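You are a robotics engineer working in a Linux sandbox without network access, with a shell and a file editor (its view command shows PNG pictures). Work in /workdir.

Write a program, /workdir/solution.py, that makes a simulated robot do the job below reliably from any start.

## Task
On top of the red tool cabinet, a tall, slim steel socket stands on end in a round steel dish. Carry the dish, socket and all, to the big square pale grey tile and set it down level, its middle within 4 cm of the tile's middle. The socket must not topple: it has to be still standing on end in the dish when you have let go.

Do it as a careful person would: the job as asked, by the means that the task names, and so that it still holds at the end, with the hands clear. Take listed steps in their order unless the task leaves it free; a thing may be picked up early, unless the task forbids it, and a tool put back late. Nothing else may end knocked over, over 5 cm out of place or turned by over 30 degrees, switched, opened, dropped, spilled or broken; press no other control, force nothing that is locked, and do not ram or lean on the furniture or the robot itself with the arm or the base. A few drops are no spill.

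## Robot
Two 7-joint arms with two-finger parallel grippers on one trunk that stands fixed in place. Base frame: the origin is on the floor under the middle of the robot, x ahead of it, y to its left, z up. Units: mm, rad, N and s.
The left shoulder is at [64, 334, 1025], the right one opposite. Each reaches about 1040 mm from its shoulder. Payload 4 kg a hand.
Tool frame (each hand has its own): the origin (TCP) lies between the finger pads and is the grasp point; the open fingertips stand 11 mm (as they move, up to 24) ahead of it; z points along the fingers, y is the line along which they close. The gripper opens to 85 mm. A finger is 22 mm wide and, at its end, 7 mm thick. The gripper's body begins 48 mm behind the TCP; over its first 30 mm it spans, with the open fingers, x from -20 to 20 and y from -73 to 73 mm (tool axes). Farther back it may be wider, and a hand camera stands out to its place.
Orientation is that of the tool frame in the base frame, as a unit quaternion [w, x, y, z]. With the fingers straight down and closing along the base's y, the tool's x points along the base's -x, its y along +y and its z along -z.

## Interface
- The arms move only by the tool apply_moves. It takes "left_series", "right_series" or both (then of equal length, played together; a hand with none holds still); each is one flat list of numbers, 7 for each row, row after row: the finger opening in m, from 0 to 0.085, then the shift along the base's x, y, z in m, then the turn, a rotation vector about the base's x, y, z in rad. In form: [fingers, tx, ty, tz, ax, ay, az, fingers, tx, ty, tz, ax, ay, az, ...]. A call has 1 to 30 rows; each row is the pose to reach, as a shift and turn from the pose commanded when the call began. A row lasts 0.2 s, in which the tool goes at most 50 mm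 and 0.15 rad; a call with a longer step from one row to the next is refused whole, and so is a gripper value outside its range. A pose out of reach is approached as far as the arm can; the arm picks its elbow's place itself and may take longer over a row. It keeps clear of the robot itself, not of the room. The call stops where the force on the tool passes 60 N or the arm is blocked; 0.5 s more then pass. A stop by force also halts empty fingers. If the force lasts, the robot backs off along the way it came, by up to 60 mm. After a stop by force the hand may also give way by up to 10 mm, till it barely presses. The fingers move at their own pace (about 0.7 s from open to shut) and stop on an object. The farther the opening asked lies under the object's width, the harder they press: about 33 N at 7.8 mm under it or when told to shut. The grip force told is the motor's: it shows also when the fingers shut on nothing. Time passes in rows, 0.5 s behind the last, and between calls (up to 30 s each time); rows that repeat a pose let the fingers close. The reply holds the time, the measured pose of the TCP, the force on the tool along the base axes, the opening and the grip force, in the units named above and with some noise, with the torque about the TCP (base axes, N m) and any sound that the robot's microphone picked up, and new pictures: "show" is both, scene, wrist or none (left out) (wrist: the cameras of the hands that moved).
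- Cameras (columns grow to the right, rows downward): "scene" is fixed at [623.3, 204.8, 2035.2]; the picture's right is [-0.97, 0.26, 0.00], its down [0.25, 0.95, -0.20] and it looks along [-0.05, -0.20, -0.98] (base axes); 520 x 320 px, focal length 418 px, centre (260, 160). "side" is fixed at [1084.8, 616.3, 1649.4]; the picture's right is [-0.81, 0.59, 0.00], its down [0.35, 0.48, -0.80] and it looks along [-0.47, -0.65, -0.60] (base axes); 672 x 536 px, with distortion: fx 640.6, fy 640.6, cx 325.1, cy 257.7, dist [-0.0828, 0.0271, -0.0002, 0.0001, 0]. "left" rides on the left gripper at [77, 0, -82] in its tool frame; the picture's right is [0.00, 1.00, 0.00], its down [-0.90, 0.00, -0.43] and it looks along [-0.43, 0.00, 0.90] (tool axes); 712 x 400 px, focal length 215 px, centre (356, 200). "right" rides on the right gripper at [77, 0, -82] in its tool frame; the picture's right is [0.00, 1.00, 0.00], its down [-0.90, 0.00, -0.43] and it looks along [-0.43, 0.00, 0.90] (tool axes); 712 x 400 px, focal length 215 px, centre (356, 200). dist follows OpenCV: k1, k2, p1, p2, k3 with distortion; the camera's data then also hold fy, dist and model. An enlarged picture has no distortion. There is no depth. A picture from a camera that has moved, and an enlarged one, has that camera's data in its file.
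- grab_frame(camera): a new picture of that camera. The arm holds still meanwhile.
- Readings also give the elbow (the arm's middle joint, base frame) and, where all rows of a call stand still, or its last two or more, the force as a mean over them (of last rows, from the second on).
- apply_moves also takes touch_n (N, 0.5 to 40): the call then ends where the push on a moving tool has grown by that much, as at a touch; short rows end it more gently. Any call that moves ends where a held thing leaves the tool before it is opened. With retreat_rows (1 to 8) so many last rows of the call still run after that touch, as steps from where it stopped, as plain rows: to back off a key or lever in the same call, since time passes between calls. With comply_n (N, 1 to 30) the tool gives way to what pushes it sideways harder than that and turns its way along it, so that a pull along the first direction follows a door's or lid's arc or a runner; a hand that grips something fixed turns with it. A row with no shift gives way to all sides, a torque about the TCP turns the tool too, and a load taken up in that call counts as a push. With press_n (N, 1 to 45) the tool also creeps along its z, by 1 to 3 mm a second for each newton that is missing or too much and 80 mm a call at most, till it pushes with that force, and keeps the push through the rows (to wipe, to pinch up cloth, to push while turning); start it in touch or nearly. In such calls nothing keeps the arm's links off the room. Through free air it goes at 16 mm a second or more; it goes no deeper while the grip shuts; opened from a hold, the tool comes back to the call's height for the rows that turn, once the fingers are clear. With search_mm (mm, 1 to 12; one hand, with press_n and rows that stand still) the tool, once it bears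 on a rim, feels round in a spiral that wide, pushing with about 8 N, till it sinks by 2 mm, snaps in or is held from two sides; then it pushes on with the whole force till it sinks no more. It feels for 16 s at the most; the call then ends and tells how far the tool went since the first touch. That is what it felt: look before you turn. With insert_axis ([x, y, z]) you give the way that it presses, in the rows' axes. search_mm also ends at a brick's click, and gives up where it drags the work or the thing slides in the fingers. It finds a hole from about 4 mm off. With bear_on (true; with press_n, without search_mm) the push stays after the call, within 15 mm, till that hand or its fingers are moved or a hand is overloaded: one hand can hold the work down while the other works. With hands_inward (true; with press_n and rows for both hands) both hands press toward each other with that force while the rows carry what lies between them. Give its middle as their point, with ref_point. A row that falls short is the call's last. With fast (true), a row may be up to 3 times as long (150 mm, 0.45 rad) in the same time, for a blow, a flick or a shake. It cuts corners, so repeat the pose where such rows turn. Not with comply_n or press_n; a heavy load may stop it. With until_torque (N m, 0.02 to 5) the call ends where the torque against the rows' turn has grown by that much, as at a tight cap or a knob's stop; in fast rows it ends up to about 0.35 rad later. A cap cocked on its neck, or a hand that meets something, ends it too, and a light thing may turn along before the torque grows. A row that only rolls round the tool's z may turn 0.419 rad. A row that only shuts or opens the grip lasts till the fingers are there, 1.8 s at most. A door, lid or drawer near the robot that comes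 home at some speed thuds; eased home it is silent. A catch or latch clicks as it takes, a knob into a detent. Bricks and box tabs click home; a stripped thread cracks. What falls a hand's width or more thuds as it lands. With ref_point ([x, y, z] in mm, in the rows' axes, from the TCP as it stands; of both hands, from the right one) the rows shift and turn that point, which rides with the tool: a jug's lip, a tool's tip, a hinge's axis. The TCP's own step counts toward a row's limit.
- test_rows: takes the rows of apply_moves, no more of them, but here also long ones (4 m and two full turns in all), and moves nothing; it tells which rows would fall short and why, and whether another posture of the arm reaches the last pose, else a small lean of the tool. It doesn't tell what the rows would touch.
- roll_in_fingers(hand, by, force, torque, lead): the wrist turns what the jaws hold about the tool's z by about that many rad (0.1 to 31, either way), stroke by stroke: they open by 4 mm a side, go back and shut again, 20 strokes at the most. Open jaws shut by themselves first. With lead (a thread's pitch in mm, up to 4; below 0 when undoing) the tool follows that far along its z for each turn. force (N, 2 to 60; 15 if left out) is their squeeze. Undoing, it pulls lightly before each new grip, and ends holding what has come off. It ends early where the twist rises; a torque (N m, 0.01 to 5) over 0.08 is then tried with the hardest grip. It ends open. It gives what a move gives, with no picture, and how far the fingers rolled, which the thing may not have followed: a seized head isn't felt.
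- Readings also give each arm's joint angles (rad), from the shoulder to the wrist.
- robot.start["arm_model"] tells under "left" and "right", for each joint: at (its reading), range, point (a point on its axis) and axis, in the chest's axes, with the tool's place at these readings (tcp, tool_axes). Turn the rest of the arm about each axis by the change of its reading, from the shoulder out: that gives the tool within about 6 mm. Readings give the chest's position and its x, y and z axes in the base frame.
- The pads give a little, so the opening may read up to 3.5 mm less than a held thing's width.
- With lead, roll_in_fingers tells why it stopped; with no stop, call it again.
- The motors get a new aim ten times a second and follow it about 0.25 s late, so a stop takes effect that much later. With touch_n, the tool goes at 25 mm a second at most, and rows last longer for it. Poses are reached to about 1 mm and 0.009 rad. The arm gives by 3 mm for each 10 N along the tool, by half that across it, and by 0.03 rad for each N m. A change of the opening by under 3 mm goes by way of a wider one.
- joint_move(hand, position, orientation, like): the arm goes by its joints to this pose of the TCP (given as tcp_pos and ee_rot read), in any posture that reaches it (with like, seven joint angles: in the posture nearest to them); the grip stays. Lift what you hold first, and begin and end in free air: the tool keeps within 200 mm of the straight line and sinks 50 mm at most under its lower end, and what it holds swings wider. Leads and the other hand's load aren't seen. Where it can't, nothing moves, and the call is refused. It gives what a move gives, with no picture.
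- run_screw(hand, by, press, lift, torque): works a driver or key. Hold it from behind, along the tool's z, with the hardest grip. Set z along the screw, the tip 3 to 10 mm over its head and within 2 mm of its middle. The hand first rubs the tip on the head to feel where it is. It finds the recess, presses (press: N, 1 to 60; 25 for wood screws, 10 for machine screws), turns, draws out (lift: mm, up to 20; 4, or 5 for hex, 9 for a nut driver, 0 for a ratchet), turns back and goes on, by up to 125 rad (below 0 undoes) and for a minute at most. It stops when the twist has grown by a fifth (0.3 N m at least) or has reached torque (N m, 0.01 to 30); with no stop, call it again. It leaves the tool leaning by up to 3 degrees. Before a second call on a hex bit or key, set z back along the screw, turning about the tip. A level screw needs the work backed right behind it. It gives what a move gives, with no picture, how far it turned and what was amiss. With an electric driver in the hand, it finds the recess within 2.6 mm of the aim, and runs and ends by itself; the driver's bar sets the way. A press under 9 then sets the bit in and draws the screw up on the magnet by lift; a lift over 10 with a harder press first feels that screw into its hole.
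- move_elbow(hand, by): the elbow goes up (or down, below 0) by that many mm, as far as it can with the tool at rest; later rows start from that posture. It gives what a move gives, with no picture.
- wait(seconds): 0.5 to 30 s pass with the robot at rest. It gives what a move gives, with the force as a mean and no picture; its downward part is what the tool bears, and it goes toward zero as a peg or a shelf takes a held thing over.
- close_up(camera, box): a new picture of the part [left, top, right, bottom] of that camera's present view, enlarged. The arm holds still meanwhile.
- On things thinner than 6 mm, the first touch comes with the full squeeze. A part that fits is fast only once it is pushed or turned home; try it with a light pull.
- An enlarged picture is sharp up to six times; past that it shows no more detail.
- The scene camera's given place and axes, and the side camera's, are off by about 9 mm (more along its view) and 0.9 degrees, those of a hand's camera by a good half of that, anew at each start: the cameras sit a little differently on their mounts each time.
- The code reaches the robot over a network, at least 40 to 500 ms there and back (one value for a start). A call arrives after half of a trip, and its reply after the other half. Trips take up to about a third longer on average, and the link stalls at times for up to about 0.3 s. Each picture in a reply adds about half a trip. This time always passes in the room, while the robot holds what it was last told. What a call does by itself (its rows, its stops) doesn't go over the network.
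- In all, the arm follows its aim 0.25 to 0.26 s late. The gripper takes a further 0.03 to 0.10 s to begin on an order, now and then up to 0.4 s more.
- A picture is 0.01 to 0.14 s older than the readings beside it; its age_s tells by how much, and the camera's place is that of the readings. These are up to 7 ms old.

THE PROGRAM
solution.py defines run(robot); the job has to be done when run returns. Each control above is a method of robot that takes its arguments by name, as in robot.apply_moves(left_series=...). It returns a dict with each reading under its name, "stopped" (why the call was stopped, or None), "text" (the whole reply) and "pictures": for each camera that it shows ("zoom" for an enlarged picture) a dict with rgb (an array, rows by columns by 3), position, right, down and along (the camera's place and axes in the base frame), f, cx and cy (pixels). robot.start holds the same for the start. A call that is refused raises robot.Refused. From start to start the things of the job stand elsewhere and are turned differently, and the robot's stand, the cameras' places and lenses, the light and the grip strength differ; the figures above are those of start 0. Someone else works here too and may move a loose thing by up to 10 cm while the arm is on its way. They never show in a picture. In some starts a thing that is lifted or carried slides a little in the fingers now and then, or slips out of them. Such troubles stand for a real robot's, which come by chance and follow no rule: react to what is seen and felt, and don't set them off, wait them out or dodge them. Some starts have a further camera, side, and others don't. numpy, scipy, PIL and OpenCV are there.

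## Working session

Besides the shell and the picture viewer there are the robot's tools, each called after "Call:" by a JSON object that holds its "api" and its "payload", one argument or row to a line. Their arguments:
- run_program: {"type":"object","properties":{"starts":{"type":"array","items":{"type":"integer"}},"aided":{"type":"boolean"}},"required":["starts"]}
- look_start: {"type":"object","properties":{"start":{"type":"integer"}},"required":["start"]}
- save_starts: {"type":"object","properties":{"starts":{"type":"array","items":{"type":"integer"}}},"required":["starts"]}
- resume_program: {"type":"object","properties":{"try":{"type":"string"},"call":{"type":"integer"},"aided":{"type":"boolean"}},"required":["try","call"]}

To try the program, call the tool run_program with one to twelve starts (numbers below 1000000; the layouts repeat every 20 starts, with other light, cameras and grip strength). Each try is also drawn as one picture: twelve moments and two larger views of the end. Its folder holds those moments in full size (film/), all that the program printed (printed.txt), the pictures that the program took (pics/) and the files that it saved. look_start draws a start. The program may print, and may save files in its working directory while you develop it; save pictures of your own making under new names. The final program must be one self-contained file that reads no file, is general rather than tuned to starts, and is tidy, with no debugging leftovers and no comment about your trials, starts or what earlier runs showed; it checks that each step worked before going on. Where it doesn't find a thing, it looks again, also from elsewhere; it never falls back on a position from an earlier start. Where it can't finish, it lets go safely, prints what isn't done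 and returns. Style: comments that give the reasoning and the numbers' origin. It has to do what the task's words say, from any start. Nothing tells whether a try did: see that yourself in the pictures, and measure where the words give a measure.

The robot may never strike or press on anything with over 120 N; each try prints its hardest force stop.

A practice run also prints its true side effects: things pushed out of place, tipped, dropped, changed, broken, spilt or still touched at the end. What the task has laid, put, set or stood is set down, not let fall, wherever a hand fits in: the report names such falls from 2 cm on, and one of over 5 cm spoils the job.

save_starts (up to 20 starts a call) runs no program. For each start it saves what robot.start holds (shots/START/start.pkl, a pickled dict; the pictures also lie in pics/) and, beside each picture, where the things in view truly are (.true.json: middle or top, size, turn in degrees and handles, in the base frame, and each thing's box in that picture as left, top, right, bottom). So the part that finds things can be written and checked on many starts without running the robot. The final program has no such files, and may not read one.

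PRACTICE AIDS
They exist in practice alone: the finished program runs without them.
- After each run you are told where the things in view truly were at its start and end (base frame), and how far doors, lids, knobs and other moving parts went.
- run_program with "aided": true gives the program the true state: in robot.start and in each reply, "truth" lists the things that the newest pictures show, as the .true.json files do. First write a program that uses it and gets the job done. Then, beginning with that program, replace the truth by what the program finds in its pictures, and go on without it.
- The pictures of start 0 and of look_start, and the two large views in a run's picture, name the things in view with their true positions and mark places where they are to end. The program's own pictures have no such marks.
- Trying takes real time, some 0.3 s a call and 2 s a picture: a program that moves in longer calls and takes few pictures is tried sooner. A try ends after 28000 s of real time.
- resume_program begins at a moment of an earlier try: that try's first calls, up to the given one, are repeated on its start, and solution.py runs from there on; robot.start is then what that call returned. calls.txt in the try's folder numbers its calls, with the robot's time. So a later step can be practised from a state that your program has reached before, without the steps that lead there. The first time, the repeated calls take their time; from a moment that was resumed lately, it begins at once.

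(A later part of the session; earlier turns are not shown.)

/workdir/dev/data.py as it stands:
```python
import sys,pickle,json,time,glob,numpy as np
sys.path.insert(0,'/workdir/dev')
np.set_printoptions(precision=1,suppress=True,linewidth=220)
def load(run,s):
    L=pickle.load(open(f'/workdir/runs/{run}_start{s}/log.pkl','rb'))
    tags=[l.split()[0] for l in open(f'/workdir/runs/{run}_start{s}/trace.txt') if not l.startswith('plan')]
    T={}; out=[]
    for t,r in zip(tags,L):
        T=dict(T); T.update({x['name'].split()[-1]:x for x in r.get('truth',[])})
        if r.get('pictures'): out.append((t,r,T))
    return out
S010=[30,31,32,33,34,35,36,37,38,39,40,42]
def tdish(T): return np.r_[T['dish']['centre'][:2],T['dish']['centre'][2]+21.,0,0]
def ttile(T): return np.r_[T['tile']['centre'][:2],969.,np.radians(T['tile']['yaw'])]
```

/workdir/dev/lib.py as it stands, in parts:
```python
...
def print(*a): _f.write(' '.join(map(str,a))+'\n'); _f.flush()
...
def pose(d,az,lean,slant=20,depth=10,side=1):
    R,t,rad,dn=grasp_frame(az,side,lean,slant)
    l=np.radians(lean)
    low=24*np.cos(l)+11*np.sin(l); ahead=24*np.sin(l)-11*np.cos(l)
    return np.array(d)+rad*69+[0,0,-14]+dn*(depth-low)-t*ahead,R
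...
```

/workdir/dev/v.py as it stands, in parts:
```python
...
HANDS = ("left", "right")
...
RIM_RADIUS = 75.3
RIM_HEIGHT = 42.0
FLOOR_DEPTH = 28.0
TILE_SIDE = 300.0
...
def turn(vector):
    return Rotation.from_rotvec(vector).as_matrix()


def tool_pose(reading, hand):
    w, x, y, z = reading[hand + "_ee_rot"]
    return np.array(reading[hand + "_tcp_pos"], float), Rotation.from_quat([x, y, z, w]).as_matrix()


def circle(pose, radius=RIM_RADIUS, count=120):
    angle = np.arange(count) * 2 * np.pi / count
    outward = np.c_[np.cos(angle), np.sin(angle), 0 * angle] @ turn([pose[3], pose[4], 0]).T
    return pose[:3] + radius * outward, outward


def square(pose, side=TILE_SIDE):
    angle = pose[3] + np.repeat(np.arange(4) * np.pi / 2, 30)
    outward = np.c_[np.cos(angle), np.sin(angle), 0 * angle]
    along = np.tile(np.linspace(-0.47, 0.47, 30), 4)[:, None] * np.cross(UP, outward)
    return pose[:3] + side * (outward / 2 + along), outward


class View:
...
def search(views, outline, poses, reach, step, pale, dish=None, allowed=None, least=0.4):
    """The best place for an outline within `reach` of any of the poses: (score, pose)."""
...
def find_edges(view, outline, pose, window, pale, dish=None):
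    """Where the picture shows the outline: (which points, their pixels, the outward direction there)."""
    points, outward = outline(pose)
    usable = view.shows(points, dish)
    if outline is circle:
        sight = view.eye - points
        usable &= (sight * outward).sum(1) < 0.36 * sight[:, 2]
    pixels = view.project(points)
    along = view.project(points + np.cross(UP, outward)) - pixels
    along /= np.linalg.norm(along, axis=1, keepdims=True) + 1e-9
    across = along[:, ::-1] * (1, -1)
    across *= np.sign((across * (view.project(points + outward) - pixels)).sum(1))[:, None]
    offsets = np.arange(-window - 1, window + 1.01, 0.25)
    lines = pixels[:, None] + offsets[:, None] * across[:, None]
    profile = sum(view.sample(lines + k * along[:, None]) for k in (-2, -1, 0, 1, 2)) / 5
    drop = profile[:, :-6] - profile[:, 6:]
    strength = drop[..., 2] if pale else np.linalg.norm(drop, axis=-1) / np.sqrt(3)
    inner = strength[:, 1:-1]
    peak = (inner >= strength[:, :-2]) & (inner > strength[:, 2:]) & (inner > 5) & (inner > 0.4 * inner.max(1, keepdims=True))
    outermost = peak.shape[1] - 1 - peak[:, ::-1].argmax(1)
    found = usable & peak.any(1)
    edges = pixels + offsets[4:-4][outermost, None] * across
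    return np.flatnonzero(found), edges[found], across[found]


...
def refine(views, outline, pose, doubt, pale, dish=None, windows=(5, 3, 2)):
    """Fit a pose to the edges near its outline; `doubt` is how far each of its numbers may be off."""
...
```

View /tmp/a.png

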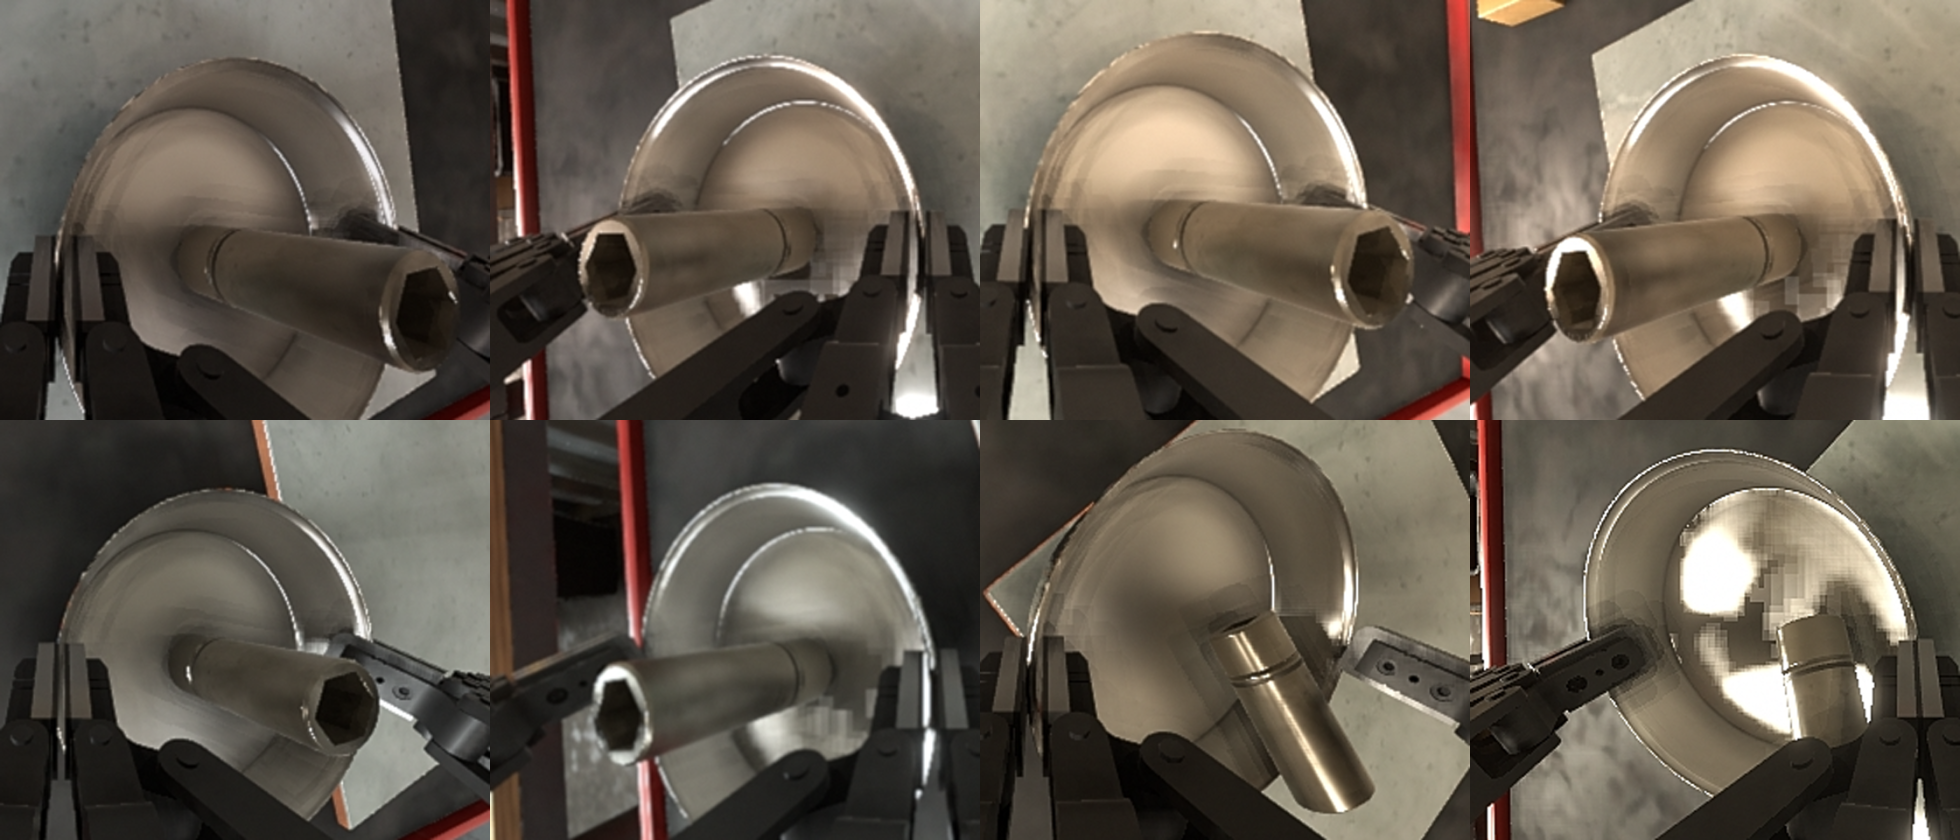

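```bash
cd /workdir/dev; python - <<'E'
s=open('v.py').read()
s=s.replace('''def square(pose''','''def rings(pose):
    points, outward = circle(pose)
    floor = points + (FLOOR_RADIUS - RIM_RADIUS) * outward - FLOOR_DEPTH * turn([pose[3], pose[4], 0])[:, 2]
    return np.r_[points, floor], np.r_[outward, outward]


def square(pose''')
s=s.replace("FLOOR_DEPTH = 28.0","FLOOR_DEPTH = 29.0\nFLOOR_RADIUS = 64.3\nREL = 0.4\nABS = 5")
s=s.replace("if outline is circle:","if outline is not square:")
s=s.replace("(inner > 5) & (inner > 0.4 * inner.max(1, keepdims=True))","(inner > ABS) & (inner > REL * inner.max(1, keepdims=True))")
open('v.py','w').write(s)
E
cat > t8.py <<'E'
from data import *
import v
from v import *
import os
M=pickle.load(open('/tmp/m.pkl','rb'))
if not os.path.exists('/tmp/h.pkl'):
    H=[]
    for s in S010:
        prev=None
        for tag,r,T in load('010',s)[8:]:
            Vs=[View(r['pictures'][h],r,h,M[s][h]) for h in HANDS]
            d0=tdish(T)+[0,0,.5,0,0]
            mid=sum(tool_pose(r,h)[0] for h in HANDS)/2
            guess=np.r_[d0[:3],0,0] if tag in('hover2','down','up','end') else prev[0]+np.r_[mid-prev[1],0,0]
            prev=(d0,mid)
            sc,d=search(Vs,circle,[guess+[0,0,dz,0,0] for dz in range(-24,7,3)],16,1.5,False)
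            for V in Vs: V.rgb=V.rgb.astype(np.uint8)
            H.append((s,tag,Vs,d,d0,T['dish']['tilt'],guess))
    pickle.dump(H,open('/tmp/h.pkl','wb'))
H=pickle.load(open('/tmp/h.pkl','rb'))
def ev(name,f):
    E=[];bad=[];t0=time.time()
    for s,tag,Vs,d,d0,tl,guess in H:
        for V in Vs: V.rgb=V.rgb.astype(np.float32)
        p,n=f(Vs,d,guess)
        for V in Vs: V.rgb=V.rgb.astype(np.uint8)
        e=np.r_[(p-d0)[:3],np.degrees(np.hypot(*p[3:]))-tl]
        if tl<10: E.append(np.r_[e,n])
        if np.abs(e[:3]).max()>2.5 or abs(e[3])>1.6: bad.append(f'{s}{tag}{tl}:{e} {n}')
    E=np.array(E); np.set_printoptions(precision=2); print(name,'mean',E.mean(0),'sd',E.std(0),'nmin',E[:,4].min(),f'{(time.time()-t0)/len(H):.2f}s'); np.set_printoptions(precision=0); print('    ',len(bad),bad[:10])
if __name__=='__main__':
  for v.REL,v.ABS in ((0.4,5),(0.25,6),(0.15,8)):
    ev(f'rings {v.REL}',lambda Vs,d,g:refine(Vs,rings,d,[5,5,5,.05,.05],False,windows=(6,4,3,2)))
E
python t8.py
```

```text
rings 0.4 mean [  0.17  -0.19   0.04   0.19 217.73] sd [ 0.48  0.64  0.62  0.54 47.6 ] nmin 159.0 0.04s
     6 ['30carry13:[ -4.6 -11.5 -22.1  -8.6] 106', '30carry13:[ -9.   -0.3 -13.8  -8.7] 83', '30carry13:[-3.9 -1.   3.7 -3.9] 143', '30carry13:[-11.1  -4.   -3.8  -4.8] 92', '36carry3:[-2.3 -2.5  0.4 -2.2] 160', '42down0:[ 0.3 -0.2  1.3  1.7] 196']
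rings 0.25 mean [  0.23  -0.17   0.09   0.16 219.3 ] sd [ 0.5   0.63  0.57  0.53 47.07] nmin 149.0 0.04s
     5 ['30carry13:[ -5. -11. -22.  -9.] 90', '30carry13:[-10.  -1. -13.  -9.] 93', '30carry13:[-3. -1.  1. -1.] 189', '30carry13:[-10.  -4.  -3.  -4.] 101', '36carry3:[-2. -3.  0. -2.] 165']
rings 0.15 mean [  0.26  -0.19   0.12   0.15 216.12] sd [ 0.51  0.67  0.54  0.51 46.02] nmin 147.0 0.05s
     6 ['30carry13:[ -6.  -8. -22. -11.] 87', '30carry13:[ -9.  -1. -13. -10.] 80', '30carry13:[-3. -1.  1. -1.] 200', '30carry13:[-9. -4. -3. -4.] 82', '36carry3:[-2. -3.  0. -2.] 161', '39down0:[-0.  0.  2.  2.] 191']
```

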